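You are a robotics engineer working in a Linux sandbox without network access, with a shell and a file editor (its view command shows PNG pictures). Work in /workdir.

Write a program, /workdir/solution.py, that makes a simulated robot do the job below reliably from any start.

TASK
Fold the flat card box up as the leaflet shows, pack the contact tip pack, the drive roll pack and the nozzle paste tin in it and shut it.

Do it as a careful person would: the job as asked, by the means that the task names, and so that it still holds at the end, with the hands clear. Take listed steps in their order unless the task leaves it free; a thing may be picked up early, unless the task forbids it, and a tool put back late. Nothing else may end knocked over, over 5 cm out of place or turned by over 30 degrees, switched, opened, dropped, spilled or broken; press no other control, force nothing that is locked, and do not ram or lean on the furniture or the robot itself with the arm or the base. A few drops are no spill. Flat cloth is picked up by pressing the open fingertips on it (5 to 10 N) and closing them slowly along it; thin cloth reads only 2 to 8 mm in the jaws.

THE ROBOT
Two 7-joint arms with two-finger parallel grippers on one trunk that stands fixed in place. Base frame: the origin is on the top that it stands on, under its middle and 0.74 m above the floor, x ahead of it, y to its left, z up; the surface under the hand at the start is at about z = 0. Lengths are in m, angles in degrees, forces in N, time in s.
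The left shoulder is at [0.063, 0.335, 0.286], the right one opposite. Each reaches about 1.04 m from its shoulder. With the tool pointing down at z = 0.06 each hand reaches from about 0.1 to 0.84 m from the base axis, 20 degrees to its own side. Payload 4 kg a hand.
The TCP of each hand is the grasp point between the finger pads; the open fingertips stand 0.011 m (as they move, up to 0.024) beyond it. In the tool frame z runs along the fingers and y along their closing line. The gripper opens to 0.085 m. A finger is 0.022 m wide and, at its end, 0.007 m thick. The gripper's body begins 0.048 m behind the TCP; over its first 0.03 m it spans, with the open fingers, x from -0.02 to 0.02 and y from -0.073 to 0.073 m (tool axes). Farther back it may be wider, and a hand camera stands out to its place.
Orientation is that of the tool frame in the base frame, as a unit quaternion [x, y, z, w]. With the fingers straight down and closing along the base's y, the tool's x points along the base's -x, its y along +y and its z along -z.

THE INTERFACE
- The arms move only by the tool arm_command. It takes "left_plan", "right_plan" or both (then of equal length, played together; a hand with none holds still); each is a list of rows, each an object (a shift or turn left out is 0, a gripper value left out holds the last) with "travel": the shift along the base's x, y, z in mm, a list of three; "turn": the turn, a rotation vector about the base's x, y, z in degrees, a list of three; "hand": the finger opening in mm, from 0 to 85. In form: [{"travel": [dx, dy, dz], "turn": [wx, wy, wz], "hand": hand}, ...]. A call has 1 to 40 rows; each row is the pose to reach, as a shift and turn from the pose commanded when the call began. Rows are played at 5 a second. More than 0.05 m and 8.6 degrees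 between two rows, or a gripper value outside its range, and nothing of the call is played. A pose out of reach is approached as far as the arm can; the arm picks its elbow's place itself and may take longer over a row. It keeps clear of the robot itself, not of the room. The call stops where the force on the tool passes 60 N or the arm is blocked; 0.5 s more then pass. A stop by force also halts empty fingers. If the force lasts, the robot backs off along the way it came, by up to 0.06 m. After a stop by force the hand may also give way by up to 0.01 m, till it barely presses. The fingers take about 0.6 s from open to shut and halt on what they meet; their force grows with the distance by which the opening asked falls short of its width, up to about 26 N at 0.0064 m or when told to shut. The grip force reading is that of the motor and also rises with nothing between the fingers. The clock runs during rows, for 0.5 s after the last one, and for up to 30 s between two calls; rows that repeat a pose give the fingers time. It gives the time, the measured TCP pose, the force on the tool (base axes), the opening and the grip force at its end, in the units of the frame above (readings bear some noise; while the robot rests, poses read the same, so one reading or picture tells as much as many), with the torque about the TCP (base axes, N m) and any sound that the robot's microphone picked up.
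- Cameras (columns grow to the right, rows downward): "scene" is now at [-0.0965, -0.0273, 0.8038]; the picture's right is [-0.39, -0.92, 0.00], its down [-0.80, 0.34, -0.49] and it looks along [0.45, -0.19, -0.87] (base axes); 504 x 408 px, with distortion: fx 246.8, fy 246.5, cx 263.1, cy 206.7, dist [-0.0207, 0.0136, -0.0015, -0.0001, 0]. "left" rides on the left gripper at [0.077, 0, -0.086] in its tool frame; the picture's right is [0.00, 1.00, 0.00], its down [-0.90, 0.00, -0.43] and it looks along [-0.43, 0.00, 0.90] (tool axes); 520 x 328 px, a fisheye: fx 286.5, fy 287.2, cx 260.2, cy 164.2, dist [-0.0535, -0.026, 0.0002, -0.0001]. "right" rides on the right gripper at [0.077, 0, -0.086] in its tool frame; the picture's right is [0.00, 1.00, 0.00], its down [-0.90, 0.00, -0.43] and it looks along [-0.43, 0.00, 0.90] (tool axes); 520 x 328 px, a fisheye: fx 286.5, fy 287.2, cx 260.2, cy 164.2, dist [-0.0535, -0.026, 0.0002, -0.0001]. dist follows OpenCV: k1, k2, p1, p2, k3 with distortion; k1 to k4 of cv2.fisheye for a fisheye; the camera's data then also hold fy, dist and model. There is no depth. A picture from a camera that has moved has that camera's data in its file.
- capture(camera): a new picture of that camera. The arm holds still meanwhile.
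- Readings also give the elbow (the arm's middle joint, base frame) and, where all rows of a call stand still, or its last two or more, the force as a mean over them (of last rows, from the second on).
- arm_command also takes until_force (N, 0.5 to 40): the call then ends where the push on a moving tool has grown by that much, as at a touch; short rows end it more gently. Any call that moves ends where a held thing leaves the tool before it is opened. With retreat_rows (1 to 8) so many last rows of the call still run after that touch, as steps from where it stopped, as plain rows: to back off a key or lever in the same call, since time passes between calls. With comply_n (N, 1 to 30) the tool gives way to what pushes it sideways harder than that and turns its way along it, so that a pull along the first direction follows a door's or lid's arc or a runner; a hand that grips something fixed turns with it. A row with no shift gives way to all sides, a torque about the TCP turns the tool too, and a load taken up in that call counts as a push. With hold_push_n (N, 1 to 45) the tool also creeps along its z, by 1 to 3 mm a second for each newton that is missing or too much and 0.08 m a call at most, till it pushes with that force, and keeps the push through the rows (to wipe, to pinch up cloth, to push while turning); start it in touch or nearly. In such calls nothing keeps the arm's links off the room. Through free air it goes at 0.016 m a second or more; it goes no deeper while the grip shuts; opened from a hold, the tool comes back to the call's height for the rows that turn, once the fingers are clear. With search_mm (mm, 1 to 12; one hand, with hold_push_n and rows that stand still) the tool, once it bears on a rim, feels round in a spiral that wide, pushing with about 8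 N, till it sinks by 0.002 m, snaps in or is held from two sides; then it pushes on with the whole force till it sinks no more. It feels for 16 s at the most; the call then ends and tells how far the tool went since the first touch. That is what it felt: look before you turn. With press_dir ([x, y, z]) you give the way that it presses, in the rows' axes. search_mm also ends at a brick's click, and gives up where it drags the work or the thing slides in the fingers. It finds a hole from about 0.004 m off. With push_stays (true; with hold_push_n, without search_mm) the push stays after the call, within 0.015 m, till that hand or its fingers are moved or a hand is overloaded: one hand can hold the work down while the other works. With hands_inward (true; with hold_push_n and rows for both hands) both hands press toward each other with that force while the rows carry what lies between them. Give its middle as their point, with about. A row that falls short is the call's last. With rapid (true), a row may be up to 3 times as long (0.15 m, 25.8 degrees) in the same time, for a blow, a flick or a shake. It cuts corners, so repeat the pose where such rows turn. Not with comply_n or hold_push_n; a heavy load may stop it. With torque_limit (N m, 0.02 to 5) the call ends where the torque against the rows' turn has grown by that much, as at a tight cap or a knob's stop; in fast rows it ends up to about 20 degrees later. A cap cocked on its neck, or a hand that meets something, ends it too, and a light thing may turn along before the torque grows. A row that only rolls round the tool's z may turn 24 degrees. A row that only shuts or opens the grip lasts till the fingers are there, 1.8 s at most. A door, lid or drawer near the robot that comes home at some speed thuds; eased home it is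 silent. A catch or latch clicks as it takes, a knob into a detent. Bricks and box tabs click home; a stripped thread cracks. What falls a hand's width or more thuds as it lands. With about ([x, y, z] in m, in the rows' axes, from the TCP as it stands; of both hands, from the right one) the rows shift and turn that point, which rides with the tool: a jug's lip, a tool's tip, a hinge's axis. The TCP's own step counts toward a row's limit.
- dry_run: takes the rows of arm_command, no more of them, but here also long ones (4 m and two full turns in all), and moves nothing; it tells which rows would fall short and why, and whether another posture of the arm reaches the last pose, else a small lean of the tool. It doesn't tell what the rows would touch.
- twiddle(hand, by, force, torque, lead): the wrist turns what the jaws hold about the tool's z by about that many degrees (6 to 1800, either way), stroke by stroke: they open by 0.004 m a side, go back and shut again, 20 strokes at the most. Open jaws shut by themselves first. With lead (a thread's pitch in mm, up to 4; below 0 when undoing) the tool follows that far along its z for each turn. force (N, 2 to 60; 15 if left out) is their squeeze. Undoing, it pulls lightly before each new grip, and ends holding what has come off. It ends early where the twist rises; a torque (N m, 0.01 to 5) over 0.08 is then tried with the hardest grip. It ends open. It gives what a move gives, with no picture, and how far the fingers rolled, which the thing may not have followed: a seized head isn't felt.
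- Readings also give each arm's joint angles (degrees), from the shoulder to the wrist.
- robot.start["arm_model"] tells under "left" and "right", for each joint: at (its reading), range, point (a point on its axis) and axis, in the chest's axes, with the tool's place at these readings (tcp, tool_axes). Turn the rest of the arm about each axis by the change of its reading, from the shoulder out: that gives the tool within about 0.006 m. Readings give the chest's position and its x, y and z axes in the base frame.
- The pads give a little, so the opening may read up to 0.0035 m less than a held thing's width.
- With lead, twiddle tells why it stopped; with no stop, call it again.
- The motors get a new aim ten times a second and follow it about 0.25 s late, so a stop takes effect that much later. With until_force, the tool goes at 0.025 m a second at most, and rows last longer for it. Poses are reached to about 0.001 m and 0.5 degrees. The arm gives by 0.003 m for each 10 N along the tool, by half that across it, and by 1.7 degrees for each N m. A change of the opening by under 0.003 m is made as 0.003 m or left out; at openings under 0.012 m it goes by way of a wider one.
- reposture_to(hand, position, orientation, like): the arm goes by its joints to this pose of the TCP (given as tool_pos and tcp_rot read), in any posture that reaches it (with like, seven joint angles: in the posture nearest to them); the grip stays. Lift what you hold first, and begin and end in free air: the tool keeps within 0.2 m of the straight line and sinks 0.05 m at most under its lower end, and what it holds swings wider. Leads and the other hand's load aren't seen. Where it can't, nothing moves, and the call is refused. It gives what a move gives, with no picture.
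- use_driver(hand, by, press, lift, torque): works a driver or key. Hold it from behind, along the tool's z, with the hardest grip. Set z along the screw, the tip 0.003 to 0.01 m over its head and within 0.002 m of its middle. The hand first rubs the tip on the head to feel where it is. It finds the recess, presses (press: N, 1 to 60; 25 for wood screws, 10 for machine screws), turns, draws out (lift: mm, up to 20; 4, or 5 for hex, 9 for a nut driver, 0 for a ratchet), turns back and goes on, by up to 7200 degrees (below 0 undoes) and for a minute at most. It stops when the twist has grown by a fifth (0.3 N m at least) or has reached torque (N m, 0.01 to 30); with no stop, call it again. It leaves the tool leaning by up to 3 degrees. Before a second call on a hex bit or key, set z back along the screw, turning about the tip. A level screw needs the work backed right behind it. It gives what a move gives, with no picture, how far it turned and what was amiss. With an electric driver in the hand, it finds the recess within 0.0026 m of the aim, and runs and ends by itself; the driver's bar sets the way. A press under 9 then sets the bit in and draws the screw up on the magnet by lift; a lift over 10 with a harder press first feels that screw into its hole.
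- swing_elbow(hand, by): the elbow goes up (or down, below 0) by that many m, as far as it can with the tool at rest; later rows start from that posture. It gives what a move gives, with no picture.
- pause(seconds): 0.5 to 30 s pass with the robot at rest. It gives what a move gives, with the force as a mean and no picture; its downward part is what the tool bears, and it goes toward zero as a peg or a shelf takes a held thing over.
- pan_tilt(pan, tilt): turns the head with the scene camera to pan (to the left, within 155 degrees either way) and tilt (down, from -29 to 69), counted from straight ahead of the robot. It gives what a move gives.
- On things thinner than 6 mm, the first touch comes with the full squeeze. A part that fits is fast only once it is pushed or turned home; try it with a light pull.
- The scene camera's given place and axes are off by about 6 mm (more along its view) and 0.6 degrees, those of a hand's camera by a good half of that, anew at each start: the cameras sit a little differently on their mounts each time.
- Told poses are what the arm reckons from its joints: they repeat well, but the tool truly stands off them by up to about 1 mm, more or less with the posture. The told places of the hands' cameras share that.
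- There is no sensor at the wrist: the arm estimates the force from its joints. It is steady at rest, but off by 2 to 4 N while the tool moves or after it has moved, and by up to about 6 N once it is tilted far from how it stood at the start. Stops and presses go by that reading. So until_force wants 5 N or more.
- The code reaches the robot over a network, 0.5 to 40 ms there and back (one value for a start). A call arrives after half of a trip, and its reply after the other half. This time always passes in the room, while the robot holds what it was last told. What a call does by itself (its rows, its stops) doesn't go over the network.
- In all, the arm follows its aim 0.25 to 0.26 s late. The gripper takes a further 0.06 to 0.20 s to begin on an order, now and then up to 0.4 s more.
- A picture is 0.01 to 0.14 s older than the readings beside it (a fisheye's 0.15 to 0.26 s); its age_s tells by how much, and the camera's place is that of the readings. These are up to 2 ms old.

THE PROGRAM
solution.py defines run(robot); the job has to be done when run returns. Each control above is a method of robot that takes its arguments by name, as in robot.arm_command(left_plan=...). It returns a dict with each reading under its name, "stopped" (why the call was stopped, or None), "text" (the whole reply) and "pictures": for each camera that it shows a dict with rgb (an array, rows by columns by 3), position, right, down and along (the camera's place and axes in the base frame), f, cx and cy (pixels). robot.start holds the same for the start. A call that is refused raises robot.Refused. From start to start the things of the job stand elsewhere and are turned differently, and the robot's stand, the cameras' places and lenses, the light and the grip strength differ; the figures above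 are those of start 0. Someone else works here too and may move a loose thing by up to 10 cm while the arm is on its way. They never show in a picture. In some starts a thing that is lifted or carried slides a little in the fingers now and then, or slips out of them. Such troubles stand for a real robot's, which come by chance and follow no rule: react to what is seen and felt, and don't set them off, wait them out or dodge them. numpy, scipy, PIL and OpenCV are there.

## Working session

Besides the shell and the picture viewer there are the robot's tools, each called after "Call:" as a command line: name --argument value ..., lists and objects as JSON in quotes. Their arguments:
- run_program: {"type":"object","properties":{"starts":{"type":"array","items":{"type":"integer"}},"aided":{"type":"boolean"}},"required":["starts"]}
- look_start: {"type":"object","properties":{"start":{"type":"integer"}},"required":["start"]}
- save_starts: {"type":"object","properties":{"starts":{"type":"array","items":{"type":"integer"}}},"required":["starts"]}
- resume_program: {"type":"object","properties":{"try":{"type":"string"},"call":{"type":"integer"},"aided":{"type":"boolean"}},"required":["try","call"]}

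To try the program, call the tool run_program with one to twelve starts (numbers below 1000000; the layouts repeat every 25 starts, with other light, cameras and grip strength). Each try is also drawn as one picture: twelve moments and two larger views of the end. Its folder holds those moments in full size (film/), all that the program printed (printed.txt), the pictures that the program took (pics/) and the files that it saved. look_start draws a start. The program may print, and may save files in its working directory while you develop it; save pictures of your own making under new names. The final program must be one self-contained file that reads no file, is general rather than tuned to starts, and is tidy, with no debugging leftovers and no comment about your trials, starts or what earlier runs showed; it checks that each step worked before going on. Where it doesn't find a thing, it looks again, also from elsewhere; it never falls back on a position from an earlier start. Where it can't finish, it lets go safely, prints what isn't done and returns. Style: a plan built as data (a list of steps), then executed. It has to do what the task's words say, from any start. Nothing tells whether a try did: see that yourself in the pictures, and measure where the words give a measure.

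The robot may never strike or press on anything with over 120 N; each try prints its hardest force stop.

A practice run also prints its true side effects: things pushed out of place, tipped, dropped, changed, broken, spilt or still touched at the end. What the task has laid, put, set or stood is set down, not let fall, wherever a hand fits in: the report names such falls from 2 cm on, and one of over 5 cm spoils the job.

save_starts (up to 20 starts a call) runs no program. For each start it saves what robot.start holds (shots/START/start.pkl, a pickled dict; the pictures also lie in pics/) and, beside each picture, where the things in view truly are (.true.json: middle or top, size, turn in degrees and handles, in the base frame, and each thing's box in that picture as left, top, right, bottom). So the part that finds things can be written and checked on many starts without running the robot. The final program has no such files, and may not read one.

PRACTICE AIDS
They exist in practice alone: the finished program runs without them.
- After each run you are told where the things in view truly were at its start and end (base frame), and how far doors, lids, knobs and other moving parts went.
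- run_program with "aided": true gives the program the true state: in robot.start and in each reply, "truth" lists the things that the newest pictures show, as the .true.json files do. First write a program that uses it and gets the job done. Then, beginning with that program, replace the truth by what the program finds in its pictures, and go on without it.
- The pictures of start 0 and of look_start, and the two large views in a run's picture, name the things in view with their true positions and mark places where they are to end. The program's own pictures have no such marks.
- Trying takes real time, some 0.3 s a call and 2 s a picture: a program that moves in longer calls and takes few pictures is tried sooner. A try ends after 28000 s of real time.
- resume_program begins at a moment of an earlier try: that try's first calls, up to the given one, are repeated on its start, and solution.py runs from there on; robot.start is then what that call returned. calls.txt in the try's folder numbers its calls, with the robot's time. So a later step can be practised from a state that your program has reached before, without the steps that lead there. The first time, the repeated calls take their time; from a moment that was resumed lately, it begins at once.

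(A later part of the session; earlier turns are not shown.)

```bash
cd /workdir && cat src/h_cell.py src/f3_eyes.py
```

```text
# ---------------------------------------------------------------- getting box and hands into place

class Cell:
    """The robot at its bench."""

    def __init__(self, robot):
        self.rig, self.scene = Rig(robot), Scene()
        self.eyes = Eyes(self.rig, self.scene)
        self.shape = {}      # the angles that the steps done so far are meant to leave
        self.packed = {}     # the items in the box, in the box frame
        # Each hand first looks at the blank from two sides, which shows how its camera sits.
        self.first_looks = [(hand, None) for hand in HANDS]

    def lift(self, hand, height=80):
        """Takes the load off the hand and raises it clear of the box."""
        here = self.rig.measured(hand)
        if here[2, 3] < height - 5:
            self.rig.move(hand, here, shifted(here, 5 * Z), shifted(here, (height - here[2, 3]) * Z), step=15)

    def park(self, hand, bodies):
        """Takes the arm to the nearest resting place on its own side that is well clear of the bodies."""
        side = np.sign(SHOULDER[hand][1])
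        rests = [Way(pose(SHOULDER[hand] * vec(1, 1, 0) + turn(Z, side * bearing) @ vec(radius, 0, 0) + height * Z,
                          upright(turn(Z, side * bearing + spin) @ X))[None], 85)
                 for radius, height, bearing, spin in product((240, 330, 450), (200, 340), range(-100, 141, 20), range(0, 360, 90))]
        postures = np.array([way.joints[0] for way in rate(hand, rests, np.eye(4), self.scene) if way.merit > 0.8])
        gap = body_gap(body_balls(hand, postures, 85), np.concatenate([bodies, self.rig.body(OTHER[hand])[None]])).min(1)
        cost = norm((postures - self.rig.posture(hand)) * Router.WEIGHTS) + 3 * np.maximum(100 - gap, 0)
        for _ in range(6):
            posture = postures[cost.argmin()]
            if self.rig.travel(hand, posture, self.scene, 400):
                return
            cost += np.maximum(120 - 2 * norm((postures - posture) * Router.WEIGHTS), 0)
        raise NoRoute(f"the {hand} arm has no way to a resting place")

    def go(self, *ways):
        """Takes the arms to where their ways begin; an arm that has none gets out of the way."""
        for hand in HANDS:
            self.lift(hand)
        for attempt in range(3):
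            with suppress(NoRoute):
                if attempt == 2:
                    self.stand_clear()
                for way in ways[::-1] if attempt or len(ways) == 1 else ():
                    other, bodies = OTHER[way.hand], body_balls(way.hand, way.joints, way.opening)
                    if attempt or body_gap(bodies, self.rig.body(other)[None]).min() < 45:
                        self.park(other, bodies)
                for order in (ways, ways[::-1])[:len(ways)]:
                    if all(self.rig.travel(way.hand, way.joints[0], self.scene, 1500 if attempt else 300) for way in order):
                        return
        raise NoRoute("there is no free route for the arms")

    def stand_clear(self):
        """Takes both arms away from where they are, and out of the head's sight of the box."""
        for hand in HANDS:
            with suppress(OutOfReach):
                self.lift(hand, 170)
        sight = [] if self.scene.box is None else [np.linspace(HEAD, apply(self.scene.box, y * Y), len(BALL_RADII)) for y in (-90, 200)]
        waiting = list(HANDS)
        for hand in HANDS + HANDS[:1]:
            if hand in waiting:
                with suppress(NoRoute):
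                    self.park(hand, np.array(sight or [self.rig.body(hand)]))
                    waiting.remove(hand)

    def view(self, point, distance, hands=HANDS, unlike=None):
        """Takes a hand to where its camera looks down on the point, turned away from an earlier view; gives the way."""
        ways = viewing_ways(point, distance)
        if unlike:
            ways = [replace(way, cost=way.cost + 0.6 * way.poses[0][:3, 0] @ unlike.poses[0][:3, 0]) for way in ways]
        way = best_single(ways, np.eye(4), self.scene, hands)
        if way:
            self.go(way)
            self.rig.grip(way.hand, way.opening)
        return way

    def take_stock(self):
        """Looks for all that is not known well enough to go on."""
        eyes = self.eyes
        if eyes.lost:
            if eyes.panorama:
                self.stand_clear()
            eyes.survey()
        while self.first_looks:
            hand, unlike = self.first_looks[0]
            way = self.view(apply(self.scene.box, 65 * Y), 330, [hand], unlike)
            self.first_looks[:1] = [(hand, way)] if way and not unlike else []
            eyes.panorama.append(eyes.watch_box([hand])[0])
            if not self.first_looks:
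                eyes.sharpen()
        if eyes.handled:
            eyes.watch_box(HANDS)
        for name in ITEMS:
            if name not in self.scene.items and name not in self.packed:
                self.search(name)
        for name, frame in list(self.scene.items.items()):
            if "front" in self.shape and np.abs(unapply(self.scene.box, frame[:3, 3])).max() < 68:
                self.packed[name] = np.linalg.inv(self.scene.box) @ self.scene.items.pop(name)

    def search(self, name):
        """Looks for the item where it last was, then with the head, and then wherever the bench has not been seen bare."""
        def is_near(point):
            way = self.view(point, 330)
            return way and self.eyes.spot_item(name, point, [way.hand])

        if name in self.eyes.last_seen and is_near(self.eyes.last_seen.pop(name)[:3, 3]):
            return
        self.stand_clear()
        self.eyes.look_round()
        if not self.eyes.note_items(self.eyes.panorama, [name]) and not any(map(is_near, self.eyes.likely_places(name))):
            raise Trouble(f"the {name} is nowhere to be seen")

    def inspect(self, creases):
        """Looks at the panels of these creases from close by and from several sides, as long as one is in doubt."""
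        way = None
        for _ in range(3):
            name = next((name for name in creases if name in self.eyes.unseen), None)
            if name:
                middle = apply(self.scene.box @ panel_frames(self.scene.angles)[name], PANELS[name].outline.mean(0))
                log('   inspect', short(name))
                way = self.view(middle, 270, unlike=way)
                self.eyes.watch_box(HANDS)

    def grips(self):
        """Ways to take hold of the box for a slide, and whether they can turn it."""
        walls = [name for name in (("side", 1), ("side", -1), "front") if name in self.shape]
        return (pinching_ways(walls), True) if walls else (holding_ways((0,), (30, 55), [], (0, 12, 26)), False)

    def slide(self, goal):
        grips, pinch = self.grips()
        way = find_slide(self.scene.box, goal, grips, self.scene)
        if way is None:
            raise Trouble("the box cannot be slid to its place")
        log('slide', way.hand, round(way.merit, 2), unapply(self.scene.box, goal[:3, 3])[:2], round(wrap(yaw_of(goal) - yaw_of(self.scene.box))), 'pinch' if pinch else 'DRAG')
        self.go(way)
        self.rig.grip(way.hand, way.opening)
        self.eyes.watch_box([way.hand], within=12)
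        (slide_by_wall if pinch else drag_flat)(self.rig, way.hand, way.detail["grip"], self.scene.box, goal)
        self.scene.box = goal
        self.eyes.doubt(shift=10 if pinch else 40, yaw=3 if pinch else 8)
        self.eyes.watch_box([way.hand])

    def prepare(self, steps, later, choosy):
        """Picks one of the steps and how to do it. If none goes well where the box lies, slides it.

        A choosy search leaves out cramped places and awkward postures."""
        jobs, least = [step.job(self.shape, self.scene) for step in steps], 0.3 if choosy else FAIR
        for wanted in (GOOD, 0.3, least, least, least):
            choices = [job.choose(self.scene.box, self.scene) for job in jobs]
            step, choice = max(zip(steps, choices), key=lambda option: option[1].merit)
            if choice.merit > wanted or not jobs[0].moves_with_box:
                break
            shape = {name: angle for done in [self.shape] + [step.result for step in steps] for name, angle in done.items()}
            slides = Stations(self.scene, *self.grips()).find(
                jobs, [step.job(shape, self.scene) for step in later], max(choice.merit + 0.12, least), 28 * choosy)
            if not slides:
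                break
            for slide in slides:
                self.slide(slide.detail["goal"])
            choice = Choice()
        if choice.merit < least:
            return step, Choice()
        log('choice', step, round(choice.merit, 2), choice.work.hand, choice.work.poses[1][:3, 3], choice.work.poses[1][:3, 2], *(['hold', choice.hold.poses[1][:3, 3], choice.hold.poses[1][:3, 2]] if choice.hold else []))
        return step, choice

    def take_hold(self, choice, force):
        """Brings both hands over the box, looks at it once more and presses it down with one of them."""
        rig, hold = self.rig, choice.hold
        self.go(hold, choice.work)
        rig.play({hand: [(rig.aim[hand], 0)] for hand in HANDS if rig.opening(hand) > 2} or {hold.hand: [rig.aim[hold.hand]]})
        self.eyes.watch_box(HANDS, within=12)
        rig.move(hold.hand, self.scene.box @ hold.poses[0], shifted(self.scene.box @ hold.poses[1], 6 * Z))
        rig.bear(hold.hand, self.scene.box @ hold.poses[1], -force * Z, 12)

    def let_go(self):
        """Frees both hands from whatever they touch or pinch. One that is in the other's way gets a second turn."""
        for hand in HANDS + HANDS[:1]:
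            with suppress(Trouble):
                if 1 < self.rig.opening(hand) < 15:
                    self.rig.move(hand, self.rig.measured(hand), (self.rig.measured(hand), 30))
                self.lift(hand)




# ---------------------------------------------------------------- keeping track of things

HEAD = vec(-120, 0, 800)


class Eyes:
    """Keeps the scene up to date from the cameras."""

    def __init__(self, rig, scene):
        self.rig, self.scene, self.tracker = rig, scene, Tracker(scene)
        self.loose = set()     # creases that have been folded and are free to swing
        self.unseen = {}       # creases that have been worked and not seen since, with their angles before
        self.lost = True       # whether the box has to be looked for afresh
        self.handled = False   # whether it has been handled since the last look
        self.last_seen = {}    # where each item was last found
        self.faced, self.panorama = None, []

    def picture(self, camera):
        hiding = {hand: np.r_[:10] if hand == camera else np.r_[:len(BALL_RADII)] for hand in HANDS}
        balls = np.vstack([np.column_stack([self.rig.body(hand), BALL_RADII])[hiding[hand]] for hand in HANDS] + [TRUNK_BALLS])
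        balls = np.vstack([balls] + [(*self.rig.aim[hand][:3, 3], 42) for hand in HANDS if self.rig.is_holding(hand)])
        reply = self.rig.call("capture", camera=camera)
        log_picture(self, camera, reply)
        return View(self.tracker.cameras[camera], reply["pictures"][camera], self.scene, balls[:, :3], balls[:, 3] + 3)

    def turn_head(self, pan, tilt):
        self.rig.take(self.rig.call("pan_tilt", pan=float(np.clip(pan, -150, 150)), tilt=float(min(tilt, 68))))

    def look(self, point, hands):
        """Pictures from the hands and from the head, which turns toward the point."""
        if self.faced is None or norm(point - self.faced) > 150:
            x, y, z = point - HEAD
            self.turn_head(np.degrees(np.arctan2(y, x)), np.degrees(np.arctan2(-z, np.hypot(x, y))))
            self.faced = point
        self.rig.wait(0.5)
        return [self.picture(camera) for camera in (*hands, "scene")]

    def look_round(self):
        self.faced, self.panorama = None, []
        for pan in (-144, -72, 0, 72, 144):
            self.turn_head(pan, 58)
            self.rig.wait(0.5)
            self.panorama.append(self.picture("scene"))

    def survey(self):
        """Finds the bench, the leaflet, the box and those items that the head can see."""
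        scene = self.scene
        self.look_round()
        if scene.bench is None:
            scene.bench, scene.bench_half = find_bench(self.panorama)
            scene.leaflet = find_leaflet(self.panorama, scene.bench, scene.bench_half - 90, 40)
        self.note_items(self.panorama, [name for name in ITEMS if scene.box is None])
        self.place_box_afresh()

    def sharpen(self):
        """Goes over the first pictures again, once it is known how the cameras sit."""
        self.scene.leaflet = find_leaflet(self.panorama, self.scene.leaflet, (24, 24), 5)
        self.note_items(self.panorama)

    def doubt(self, shift, yaw, expected=()):
        """Takes note that the box has been handled, and of the angles that this was meant to leave."""
        self.handled, self.tracker.spread = True, self.tracker.widened(shift, yaw, dict.fromkeys(self.loose, 3.5))
        for name in expected:
            self.unseen.setdefault(name, self.scene.angles.get(name, 0))
            self.tracker.settle(name, expected[name], 3)
            self.loose.add(name)

    def forget(self):
        """Has everything looked for afresh."""
        self.lost = True
        self.scene.items.clear()

    def lock(self, angles):
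        """Takes note of creases that are now held at known angles."""
        for name, angle in angles.items():
            self.tracker.settle(name, angle, 0.6)
            self.unseen.pop(name, None)
            self.loose.discard(name)

    def trial(self, views, box, expected, shift, creases):
        """A fit that begins with a search over the whole range of the creases, given with their earlier angles."""
        guesses = [{**expected, **{name: before + share * (expected[name] - before) for name, before in creases.items()}}
                   for share in np.linspace(1, 0, 9 if creases else 1)]
        angles, leads = max(guesses, key=lambda angles: agreement(views, box, angles) + 2 * CLEAR_LEAD * (angles is guesses[0])), {}
        for name in sorted(creases, key=CREASES.index):
            angles[name], leads[name] = scan_crease(views, box, angles, name, 360)
        spread = self.tracker.widened(shift, shift / 4, {name: 3 if lead > CLEAR_LEAD else 8 for name, lead in leads.items()})
        return self.tracker.fit(views, box, angles, spread), leads

    def trials(self, views, boxes, shifts):
        """Rounds of fits from these places, which take ever less for granted."""
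        expected = self.scene.angles
        doubtful = {**{name: expected[name] for name in self.loose}, **self.unseen}
        for shift, creases in [(shift, self.unseen) for shift in shifts] + [(6, doubtful)]:
            yield [self.trial(views, box, expected, shift, creases) for box in boxes]
        if self.unseen:
            rough = [rough_fit(views, box, expected, list(self.unseen)) for box in boxes]
            yield [self.trial(views, box, angles, 4, {name: angles[name] for name in doubtful}) for box, angles in rough]

    def locate(self, views, boxes, shifts):
        """Takes over the best fit of the box to the views; the box is lost if none matches them."""
        fits = []
        for trials in self.trials(views, boxes, shifts):
            fits += trials
            fit, leads = max(fits, key=lambda trial: trial[0].match - 0.003 * len(trial[1]))
            if fit.match > 0.88:
                break
        self.lost = fit.match < 0.8
        if not self.lost:
            self.tracker.adopt(fit)
            for name in leads:
                angle, lead = scan_crease(views, fit.box, fit.angles, name, 18)
                self.tracker.settle(name, angle, 2 if lead > CLEAR_LEAD else 8)
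                if min(lead, leads[name] + 2) > CLEAR_LEAD:
                    self.unseen.pop(name, None)
        log_leads(self, leads, fit)
        log_box(self, f'{len(boxes)}x{len(fits)//len(boxes)}')

    def place_box_afresh(self):
        """Finds the box in the head's pictures, whichever way round it lies."""
        views = sorted(self.panorama, key=lambda view: -view.at(view.card, bench_points(self.scene, 20)).sum())[:2]
        self.locate(views, find_box(views, self.scene), [12])
        self.handled = True
        if self.lost:
            raise Trouble("the box does not look as it should")

    def watch_box(self, hands, within=np.inf):
        """Sees where the box is and how it is folded; it is a setback if it is not within so much of where it was."""
        before = self.scene.box
        views, self.handled = self.look(apply(before, 60 * Y), hands), False
        self.locate(views, [before], [1.5, 12])
        if self.lost or apart(before, self.scene.box) @ vec(1, 2) > within:
            raise Trouble("the box is not where it was")
        self.check_items(views)
        return views

    def note_items(self, views, names=ITEMS):
        """Looks for the items all over the bench; gives those that it finds."""
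        spots = bench_points(self.scene, 8, 14)
        found = {name: find_item(views, name, spots[self.scene.inset(spots) > 25]) for name in names}
        found = {name: frame for name, frame in found.items() if frame is not None and self.scene.inset(frame[:3, 3]) > 0}
        self.scene.items.update(found)
        self.last_seen.update(found)
        log_items(self, found)
        return found

    def check_items(self, views):
        """Forgets an item's place if the table is bare there, and looks for it again."""
        for name, frame in list(self.scene.items.items()):
            if max(view.at(-view.kind, apply(frame, item_points(ITEMS[name], -9, 9))).mean() for view in views) > 0.75:
                del self.scene.items[name]
                log('   gone', name)
                self.note_items(views, [name])

    def spot_item(self, name, point, hands):
        return name in self.note_items(self.look(point, hands), [name])

    def watch_item(self, name, hand, within):
        """How the item's place differs from what was known, as a shift and turn; it is a setback if that is much."""
        before = self.scene.items.pop(name)
        if not self.spot_item(name, before[:3, 3], [hand]):
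            raise Trouble(f"the {name} is no longer there")
        now = self.scene.items[name]
        spin = 0 if ITEMS[name].round else (yaw_of(now) - yaw_of(before) + 90) % 180 - 90
        if apart(before, now)[0] > within or abs(spin) > 20:
            raise Trouble(f"the {name} is not where it was")
        return flat_pose(*now[:2, 3], yaw_of(before) + spin) @ np.linalg.inv(before)

    def item_in_box(self, name):
        """The item's frame in the box frame, if it is seen to lie in the box."""
        box = self.scene.box
        found = find_item(self.look(box[:3, 3], HANDS), name, apply(box, patch(*[np.arange(-64, 65, 8)] * 2, 17)))
        return None if found is None else np.linalg.inv(box) @ found

    def likely_places(self, name):
        """Where the head saw most of the item's colour, then the middles of the parts of the bench that it did not see bare."""
        scene, spots = self.scene, bench_points(self.scene, 10, 9)
        spots = spots[(scene.distance(spots) > 15) & (scene.inset(spots) > 30)]
        tint = np.max([view.at(item_tint(view, name) * ~view.blind_pixels(), spots) for view in self.panorama], 0)
        places = [spots[tint.argmax()]]
        spots = spots[(np.max([view.at(-view.kind, spots) for view in self.panorama], 0) < 0.5) & (scene.box_distance(spots) > 20)][::2]
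        while len(spots) and len(places) < 9:
            near = norm(spots[:, None] - spots) < 170
            cluster = near[near.sum(1).argmax()]
            places.append(spots[cluster].mean(0))
            spots = spots[~cluster]
        return places
```

```bash
cd /workdir && cat src/d_plan.py
```

```text
# ---------------------------------------------------------------- choosing postures and routes

@dataclass
class Way:
    """One way for a hand to do something: the poses that it passes, in the frame of the thing."""
    poses: np.ndarray
    opening: float = 0
    cost: float = 0
    detail: dict = field(default_factory=dict)
    hand: str = None
    joints: np.ndarray = None
    merit: float = -9

    @property
    def toll(self):
        return self.cost + 0.15 * self.detail.get("failures", 0)


def rate(hand, ways, frame, scene):
    """Those of the ways that the hand can take, best first, each with its posture and merit."""
    poses = frame @ np.array([way.poses for way in ways])
    opening = np.array([way.opening for way in ways], float)[:, None]
    span = norm(poses[..., :3, 3] - WRIST_TO_TIP * poses[..., :3, 2] - SHOULDER[hand])
    kept = np.flatnonzero((span.min(1) > 255) & (span.max(1) < 722))
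    if not len(kept):
        return []
    room = (scene.distance(hand_balls(poses[kept], opening[kept])) - HAND_BALLS[:, 3]).min((1, 2))
    tips = poses[kept][..., :3, 3]
    room = np.minimum(room, np.where(tips[..., 2] < 2 * CARD, scene.inset(tips) - 10, np.inf).min(1))
    kept, room = kept[room > 6], room[room > 6]
    if not len(kept):
        return []
    joints, elbow, spare = inverse(hand, poses[kept])
    for k in range(1, joints.shape[1]):
        flipped = np.abs(joints[:, k, :, 0, 4] - joints[:, k - 1, :, 0, 4]) > 90
        joints[:, k] = np.where(flipped[..., None, None], joints[:, k, :, ::-1], joints[:, k])
    margin = (np.minimum(joints - JOINT_LOW, JOINT_HIGH - joints) * vec(1, 1, 1, 3, 1, 1, 1)).min((1, 4))
    jump = np.abs(np.diff(joints[..., :5], axis=1, prepend=joints[:, :1, ..., :5])).max((1, 4))
    jump = np.maximum(jump, np.abs(np.diff(joints[..., 6], axis=1, prepend=joints[:, :1, ..., 6])).max(1) - 90)
    arm_room = (scene.distance(arm_balls(hand, poses[kept][:, :, None], elbow)) - ARM_RADIUS).min((1, 3))
    slack = np.minimum(np.minimum(margin / 25, (75 - jump) / 30), arm_room[..., None] / 40)
    slack = np.minimum(slack, np.minimum(np.minimum(room / 22, spare.min(1) / 45), 1)[:, None, None])
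    twist = np.abs(joints[..., 4]).max(1)
    merit = np.where(slack > 0.28, slack - np.abs(SWIVELS)[:, None] / 250 - twist / 900, -9).reshape(len(kept), -1)
    joints = joints.reshape(joints.shape[:2] + (-1, 7))
    rated = [replace(ways[index], hand=hand, joints=joints[k, :, merit[k].argmax()], merit=merit[k].max() - ways[index].toll)
             for k, index in enumerate(kept) if merit[k].max() > -9]
    return sorted(rated, key=lambda way: -way.merit)


def best_single(ways, frame, scene, hands=HANDS):
    rated = [way for hand in hands for way in rate(hand, ways, frame, scene)[:1]]
    return max(rated, key=lambda way: way.merit, default=None)


@dataclass
class Choice:
    work: Way = None
    hold: Way = None
    merit: float = -9

    def shun(self):
        """Makes these ways dearer, so that another try tends to go differently."""
        for way in filter(None, (self.work, self.hold)):
            way.detail["failures"] = way.detail.get("failures", 0) + 1


def best_pair(works, holds, frame, scene):
    """The best working way and holding way that are in line and leave room for each other."""
    best = Choice()
    holds = list(compress(holds, scene.inset(apply(frame, np.array([way.poses[1][:3, 3] for way in holds]))) > 40))
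    for hand in HANDS if holds else ():
        workers = rate(hand, works, frame, scene)[:12]
        holders = rate(OTHER[hand], holds, frame, scene) if workers and workers[0].merit > best.merit else []
        if not holders:
            continue
        waiting, held = [body_balls(OTHER[hand], np.array([way.joints[k] for way in holders]), 0) for k in (0, -1)]
        spots, merits = np.array([way.poses[1][:3, 3] for way in holders]), np.array([way.merit for way in holders])
        for work in workers:
            aside = np.abs(unapply(work.detail["frame"], spots)[:, 1]) if "frame" in work.detail else 0 * merits
            fit = np.flatnonzero((aside < 16) & (merits + 0.1 > best.merit))[:120]
            if work.merit > best.merit and len(fit):
                bodies = body_balls(hand, work.joints, work.opening)
                gap = np.minimum(body_gap(bodies, held[fit]).min(0), body_gap(bodies[:1], waiting[fit])[0])
                merit = np.minimum(np.minimum(work.merit, merits[fit] + 0.1), gap / 30) + 0.05 * (merits[fit] - 1)
                merit[gap < 9] = -9
                if merit.max() > best.merit:
                    best = Choice(work, holders[fit[merit.argmax()]], merit.max())
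    return best


GOOD, FAIR = 0.42, 0.08
FOOTING = np.array([(-45, -40, 0), (45, -40, 0), (-45, 50, 0), (45, 50, 0), (0, 95, 0)], float)


@dataclass
class Job:
    """A piece of work on the box: its ways, the holds that go with it and the shapes that the box takes."""
    works: list
    holds: list
    states: list
    footing: np.ndarray = field(default_factory=lambda: FOOTING)
    hands: tuple = HANDS
    moves_with_box: bool = True

    @cached_property
    def card(self):
        return np.unique(np.vstack([card_points(angles, 20) for angles in self.states]).round(), axis=0)

    def choose(self, box, scene):
        raised = self.card[self.card[:, 2] > CARD]
        if scene.distance(apply(box, raised)).min() < 5 or scene.inset(apply(box, self.footing)).min() < 0:
            return Choice()
        if self.holds:
            return best_pair(self.works, self.holds, box, scene)
        work = best_single(self.works, box, scene, self.hands)
        return Choice(work, None, work.merit) if work else Choice()


def find_slide(start, goal, grips, scene):
    """The best way to slide the box straight from one place to another by one of the grips, if there is one."""
    distance, angle = apart(start, goal)
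    frames = np.array([between(start, goal, share) for share in np.linspace(0, 1, int(distance / 12 + angle / 3) + 2)])
    room = scene.distance(placed(frames, card_points(scene.angles)), card=True)
    inset = scene.inset(placed(frames, FOOTING)).min(1)
    if (room < np.minimum(room[0] - 2, 5)).any() or inset.min() < min(inset[0] - 2, 8):
        return None
    keys = [between(start, goal, share) for share in np.linspace(0, 1, int(angle / 30 + distance / 120) + 3)]
    ways = [replace(grip, poses=np.array([keys[0] @ grip.poses[0]] + [key @ grip.poses[1] for key in keys]
                                         + [keys[-1] @ grip.poses[0]]), detail={"grip": grip.poses[1], "goal": goal})
            for grip in grips]
    best = best_single(ways, np.eye(4), scene)
    return best if best and best.merit > FAIR else None


class Stations:
    """The places before the trunk to which the box could be slid, on a grid of x, y and yaw around where it lies."""
    PITCH = 15
    # A rough hand: x, distance behind the tip and radius of its balls; the last is the wrist.
    BALLS = np.array([(0, 30, 16), (0, 110, 52), (66, 150, 42), (0, WRIST_TO_TIP, 54)])

    def __init__(self, scene, grips, turning):
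        self.scene, self.grips = scene, grips
        self.corner = shifted(scene.bench, -scene.bench[:3, :2] @ (scene.bench_half + 90))
        cells = np.mgrid[tuple(slice(0, size, self.PITCH) for size in (*(2 * scene.bench_half + 180), 380))]
        self.field = scene.distance(apply(self.corner, np.moveaxis(cells, 0, -1)), card=True)
        steps = np.arange(-550, 551, 22)
        frames = grid_frames(scene.box, steps, steps, np.arange(0, 360 if turning else 1, 9))
        self.shape, self.frames = frames.shape[:3], frames.reshape(-1, 4, 4)
        self.start = np.ravel_multi_index((len(steps) // 2, len(steps) // 2, 0), self.shape)

        inset = scene.inset(placed(self.frames, FOOTING)).min(1)
        nodes = np.flatnonzero((inset >= min(inset[self.start] - 1, 10)) & (self.frames[:, 0, 3] >= min(scene.box[0, 3] - 20, 100)))
        room = self.room(nodes, card_points(scene.angles, 30))
        away = norm(np.array(np.unravel_index(nodes, self.shape)[:2]).T - len(steps) // 2)
        free = room >= np.minimum(room[nodes == self.start][0] - 1 + 3 * np.maximum(away - 2, 0), 6)
        nodes, room = nodes[free], room[free]
        movable = np.max([self.promise(hand, grips, nodes) for hand in HANDS], 0) > 0.25
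        toll = np.full(len(self.frames), np.inf)
        toll[nodes[movable]] = 1 + np.clip((30 - room[movable]) / 10, 0, 3)
        self.effort = np.full(len(self.frames), np.inf)
        self.effort[self.start] = 0
        for _ in range(90):
            nearest = ndimage.minimum_filter(self.effort.reshape(self.shape), 3, mode=("nearest", "nearest", "wrap"))
            self.effort = np.minimum(self.effort, nearest.ravel() + toll)

    def gaps(self, points):
        cells = np.moveaxis(unapply(self.corner, points), -1, 0) / self.PITCH
        return ndimage.map_coordinates(self.field, cells, order=1, mode="nearest")

    def room(self, nodes, points):
        return np.concatenate([self.gaps(placed(self.frames[part], points)).min(1)
                               for part in np.array_split(nodes, len(nodes) // 2000 + 1)])

    def promise(self, hand, ways, nodes):
        """A quick guess at the merit of the hand's best way at each of the nodes."""
        best = np.zeros(len(nodes))
        for index in np.random.default_rng(0).permutation(len(ways))[:14]:
            way = ways[index]
            balls = placed(way.poses[1::2], np.column_stack([self.BALLS[:, 0], 0 * self.BALLS[:, 0], -self.BALLS[:, 1]]))
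            span = norm(placed(self.frames[nodes], balls[:, -1]) - SHOULDER[hand])
            merit = np.minimum(np.minimum(span.min(1) - 250, 735 - span.max(1)) / 45, 1) - way.cost
            better = np.flatnonzero(merit > best)
            room = self.gaps(placed(self.frames[nodes[better]], balls.reshape(-1, 3))) - np.tile(self.BALLS[:, 2], len(balls))
            best[better] = np.maximum(best[better], np.minimum(merit[better], room.min(1) / 22))
        return best

    def prospect(self, job, nodes):
        """The same for a whole job."""
        merit = np.zeros(len(nodes))
        able = np.flatnonzero(self.scene.inset(placed(self.frames[nodes], np.vstack([FOOTING, job.footing]))).min(1) > 8)
        able = able[self.room(nodes[able], job.card[job.card[:, 2] > CARD][::7]) > 8]
        for hand in job.hands:
            work = self.promise(hand, job.works, nodes[able])
            fit, work = able[work > 0], work[work > 0]
            hold = self.promise(OTHER[hand], job.holds, nodes[fit]) if job.holds else 1
            merit[fit] = np.maximum(merit[fit], np.minimum(work, hold + 0.15))
        return np.minimum(merit, 0.8)

    def slides(self, node):
        """Straight slides that lead to the node, if there are any."""
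        path, moves = [node], np.array(list(product((0, -1, 1), repeat=3)))
        while path[-1] != self.start:
            around = np.ravel_multi_index((np.unravel_index(path[-1], self.shape) + moves).T, self.shape, ("clip", "clip", "wrap"))
            path.append(around[self.effort[around].argmin()])
        slides, done = [], len(path) - 1
        while done > 0:
            for ahead in np.unique(np.linspace(0, done - 1, 8).astype(int)):
                slide = find_slide(self.frames[path[done]], self.frames[path[ahead]], self.grips, self.scene)
                if slide:
                    break
            else:
                return None
            slides, done = slides + [slide], ahead
        return slides

    def find(self, jobs, later, least, margin):
        """Slides to a place with that margin round the walls, where one of the jobs has more than the least merit."""
        nodes, card = np.flatnonzero(np.isfinite(self.effort)), card_points(self.scene.angles, 30)
        room = self.room(nodes, np.vstack([card[card[:, 2] > CARD], 60 * Z]))
        prospects = np.array([self.prospect(job, nodes) for job in jobs])
        kept = (prospects.max(0) > 0.2) & (room > margin)
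        if not kept.any():
            return None
        nodes, prospects = nodes[kept], prospects[:, kept]
        rank = (prospects.max(0) + prospects.sum(0) + 0.5 * sum(self.prospect(job, nodes) for job in later)
                + np.minimum(room[kept], 45) / 80 - self.effort[nodes] / 40)
        cells, best = np.array(np.unravel_index(nodes, self.shape)).T, None
        for attempt in range(70):
            k = rank.argmax()
            merit = max(jobs[j].choose(self.frames[nodes[k]], self.scene).merit for j in np.argsort(-prospects[:, k])[:2])
            slides = self.slides(nodes[k]) if merit > least else None
            if slides:
                best, least = slides, merit + 0.05
            if best and (least > GOOD + 0.15 or (least > GOOD and attempt > 20)):
                break
            rank -= 0.5 * (np.abs(cells - cells[k]).max(1) <= 1) + 0.1 * (np.abs(cells - cells[k]).max(1) <= 3)
            rank[k] = -np.inf
        return best


class Router:
    """Finds joint-space routes for one arm through free air."""
    WEIGHTS = vec(1, 1, 1, 1, .5, .6, .3)
    rng = np.random.default_rng(0)

    def __init__(self, hand, scene, opening, other_body, caution):
        self.hand, self.scene, self.opening, self.other_body, self.caution = hand, scene, opening, other_body, caution

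    def room(self, joints):
        balls = body_balls(self.hand, joints, self.opening)
        gaps = np.minimum(self.scene.distance(balls), balls[..., 2])
        if self.scene.box is not None:
            low = balls[..., 2] < 330
            gaps[low] = np.minimum(gaps[low], self.scene.box_distance(balls[low]))
        own = norm(balls[:, :-12, None] - balls[:, None, -4:]).min(-1) - ARM_RADIUS
        gaps[:, :-12] = np.minimum(gaps[:, :-12], own)
        return np.minimum((gaps - BALL_RADII).min(-1), body_gap(balls, self.other_body[None])[:, 0] - self.caution)

    def advance(self, first, last):
        """The postures on the way while there is ample room, or as much as at an end of the route that is near."""
        samples = np.linspace(first, last, int(np.abs(last - first).max() / 2.5) + 2)
        wanted = np.min([least + 0.8 * np.abs(samples - end).max(-1) for end, least in self.ends], 0)
        free = self.room(samples) >= np.minimum(wanted, 30)
        return samples if free.all() else samples[:max(free.argmin() - 1, 1)]

    def clear(self, first, last):
        return np.array_equal(self.advance(first, last)[-1], last)

    def guess(self, near, toward):
        """A posture to try: one that lifts the hand from near where it is, or any between the two, roughly."""
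        if self.rng.random() < 0.5:
            guess = near + self.rng.random(7) * (toward - near) + self.rng.normal(0, 30, 7)
        else:
            joints = near + self.rng.uniform(0, 0.7) * (self.rng.random() < 0.5) * (toward - near)
            target = shifted(forward(self.hand, joints)[0], self.rng.normal(0, 60, 3) + self.rng.uniform(30, 260) * Z)
            guess = nearest_posture(self.hand, target @ pose(np.zeros(3), turn(self.rng.normal(size=3), self.rng.uniform(0, 25))), joints)
        return np.clip(guess, JOINT_LOW + 8, JOINT_HIGH - 8)

    def route(self, start, goal, attempts):
        """Grows a tree of routes from either end till they meet."""
        self.ends = list(zip((start, goal), self.room(np.array([start, goal])) - 3))
        if body_gap(body_balls(self.hand, goal[None], self.opening), self.other_body[None]).min() < 3:
            return None
        if self.clear(start, goal):
            return [start, goal]
        trees = ([[start]], [[goal]])
        for attempt in range(attempts):
            mine, theirs = trees[attempt % 2], trees[1 - attempt % 2]
            aim, branches = self.guess(mine[self.rng.integers(len(mine))][-1], theirs[0][0]), []
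            for tree in (mine, theirs):
                branch = tree[norm((np.array([branch[-1] for branch in tree]) - aim) * self.WEIGHTS).argmin()]
                way = self.advance(branch[-1], aim)
                if len(way) < 2:
                    break
                aim = way[-1]
                tree.append(branch + [aim])
                branches.append(tree[-1])
            if len(branches) == 2 and np.array_equal(branches[0][-1], aim):
                return self.shortened((branches[0] + branches[1][-2::-1])[::1 - 2 * (attempt % 2)])
        return None

    def shortened(self, route):
        for _ in range(40):
            first, last = np.sort(self.rng.uniform(0, len(route) - 1, 2))
            a, b = [route[int(at)] + at % 1 * (route[int(at) + 1] - route[int(at)]) for at in (first, last)]
            if int(first) < int(last) and self.clear(a, b):
                route = route[:int(first) + 1] + [a, b] + route[int(last) + 1:]
        kept, at = route[:1], 0
        while at < len(route) - 1:
            at = next(k for k in range(len(route) - 1, at, -1) if k == at + 1 or self.clear(route[at], route[k]))
            kept.append(route[at])
        return kept

    def strides(self, route):
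        """The route in strides so short that the tool keeps near the straight line of each."""
        stops = []
        for a, b in zip(route, route[1:]):
            tips = forward(self.hand, np.linspace(a, b, 9))[0][:, :3, 3]
            bow = rod_distance(tips, tips[0], tips[-1] + 1e-3, 0).max()
            if bow > 90 or tips[:, 2].min() < tips[[0, -1], 2].min() - 25 or np.abs(b - a).max() > 120:
                stops += self.strides([a, (a + b) / 2, b])
            else:
                stops.append(b)
        return stops
```

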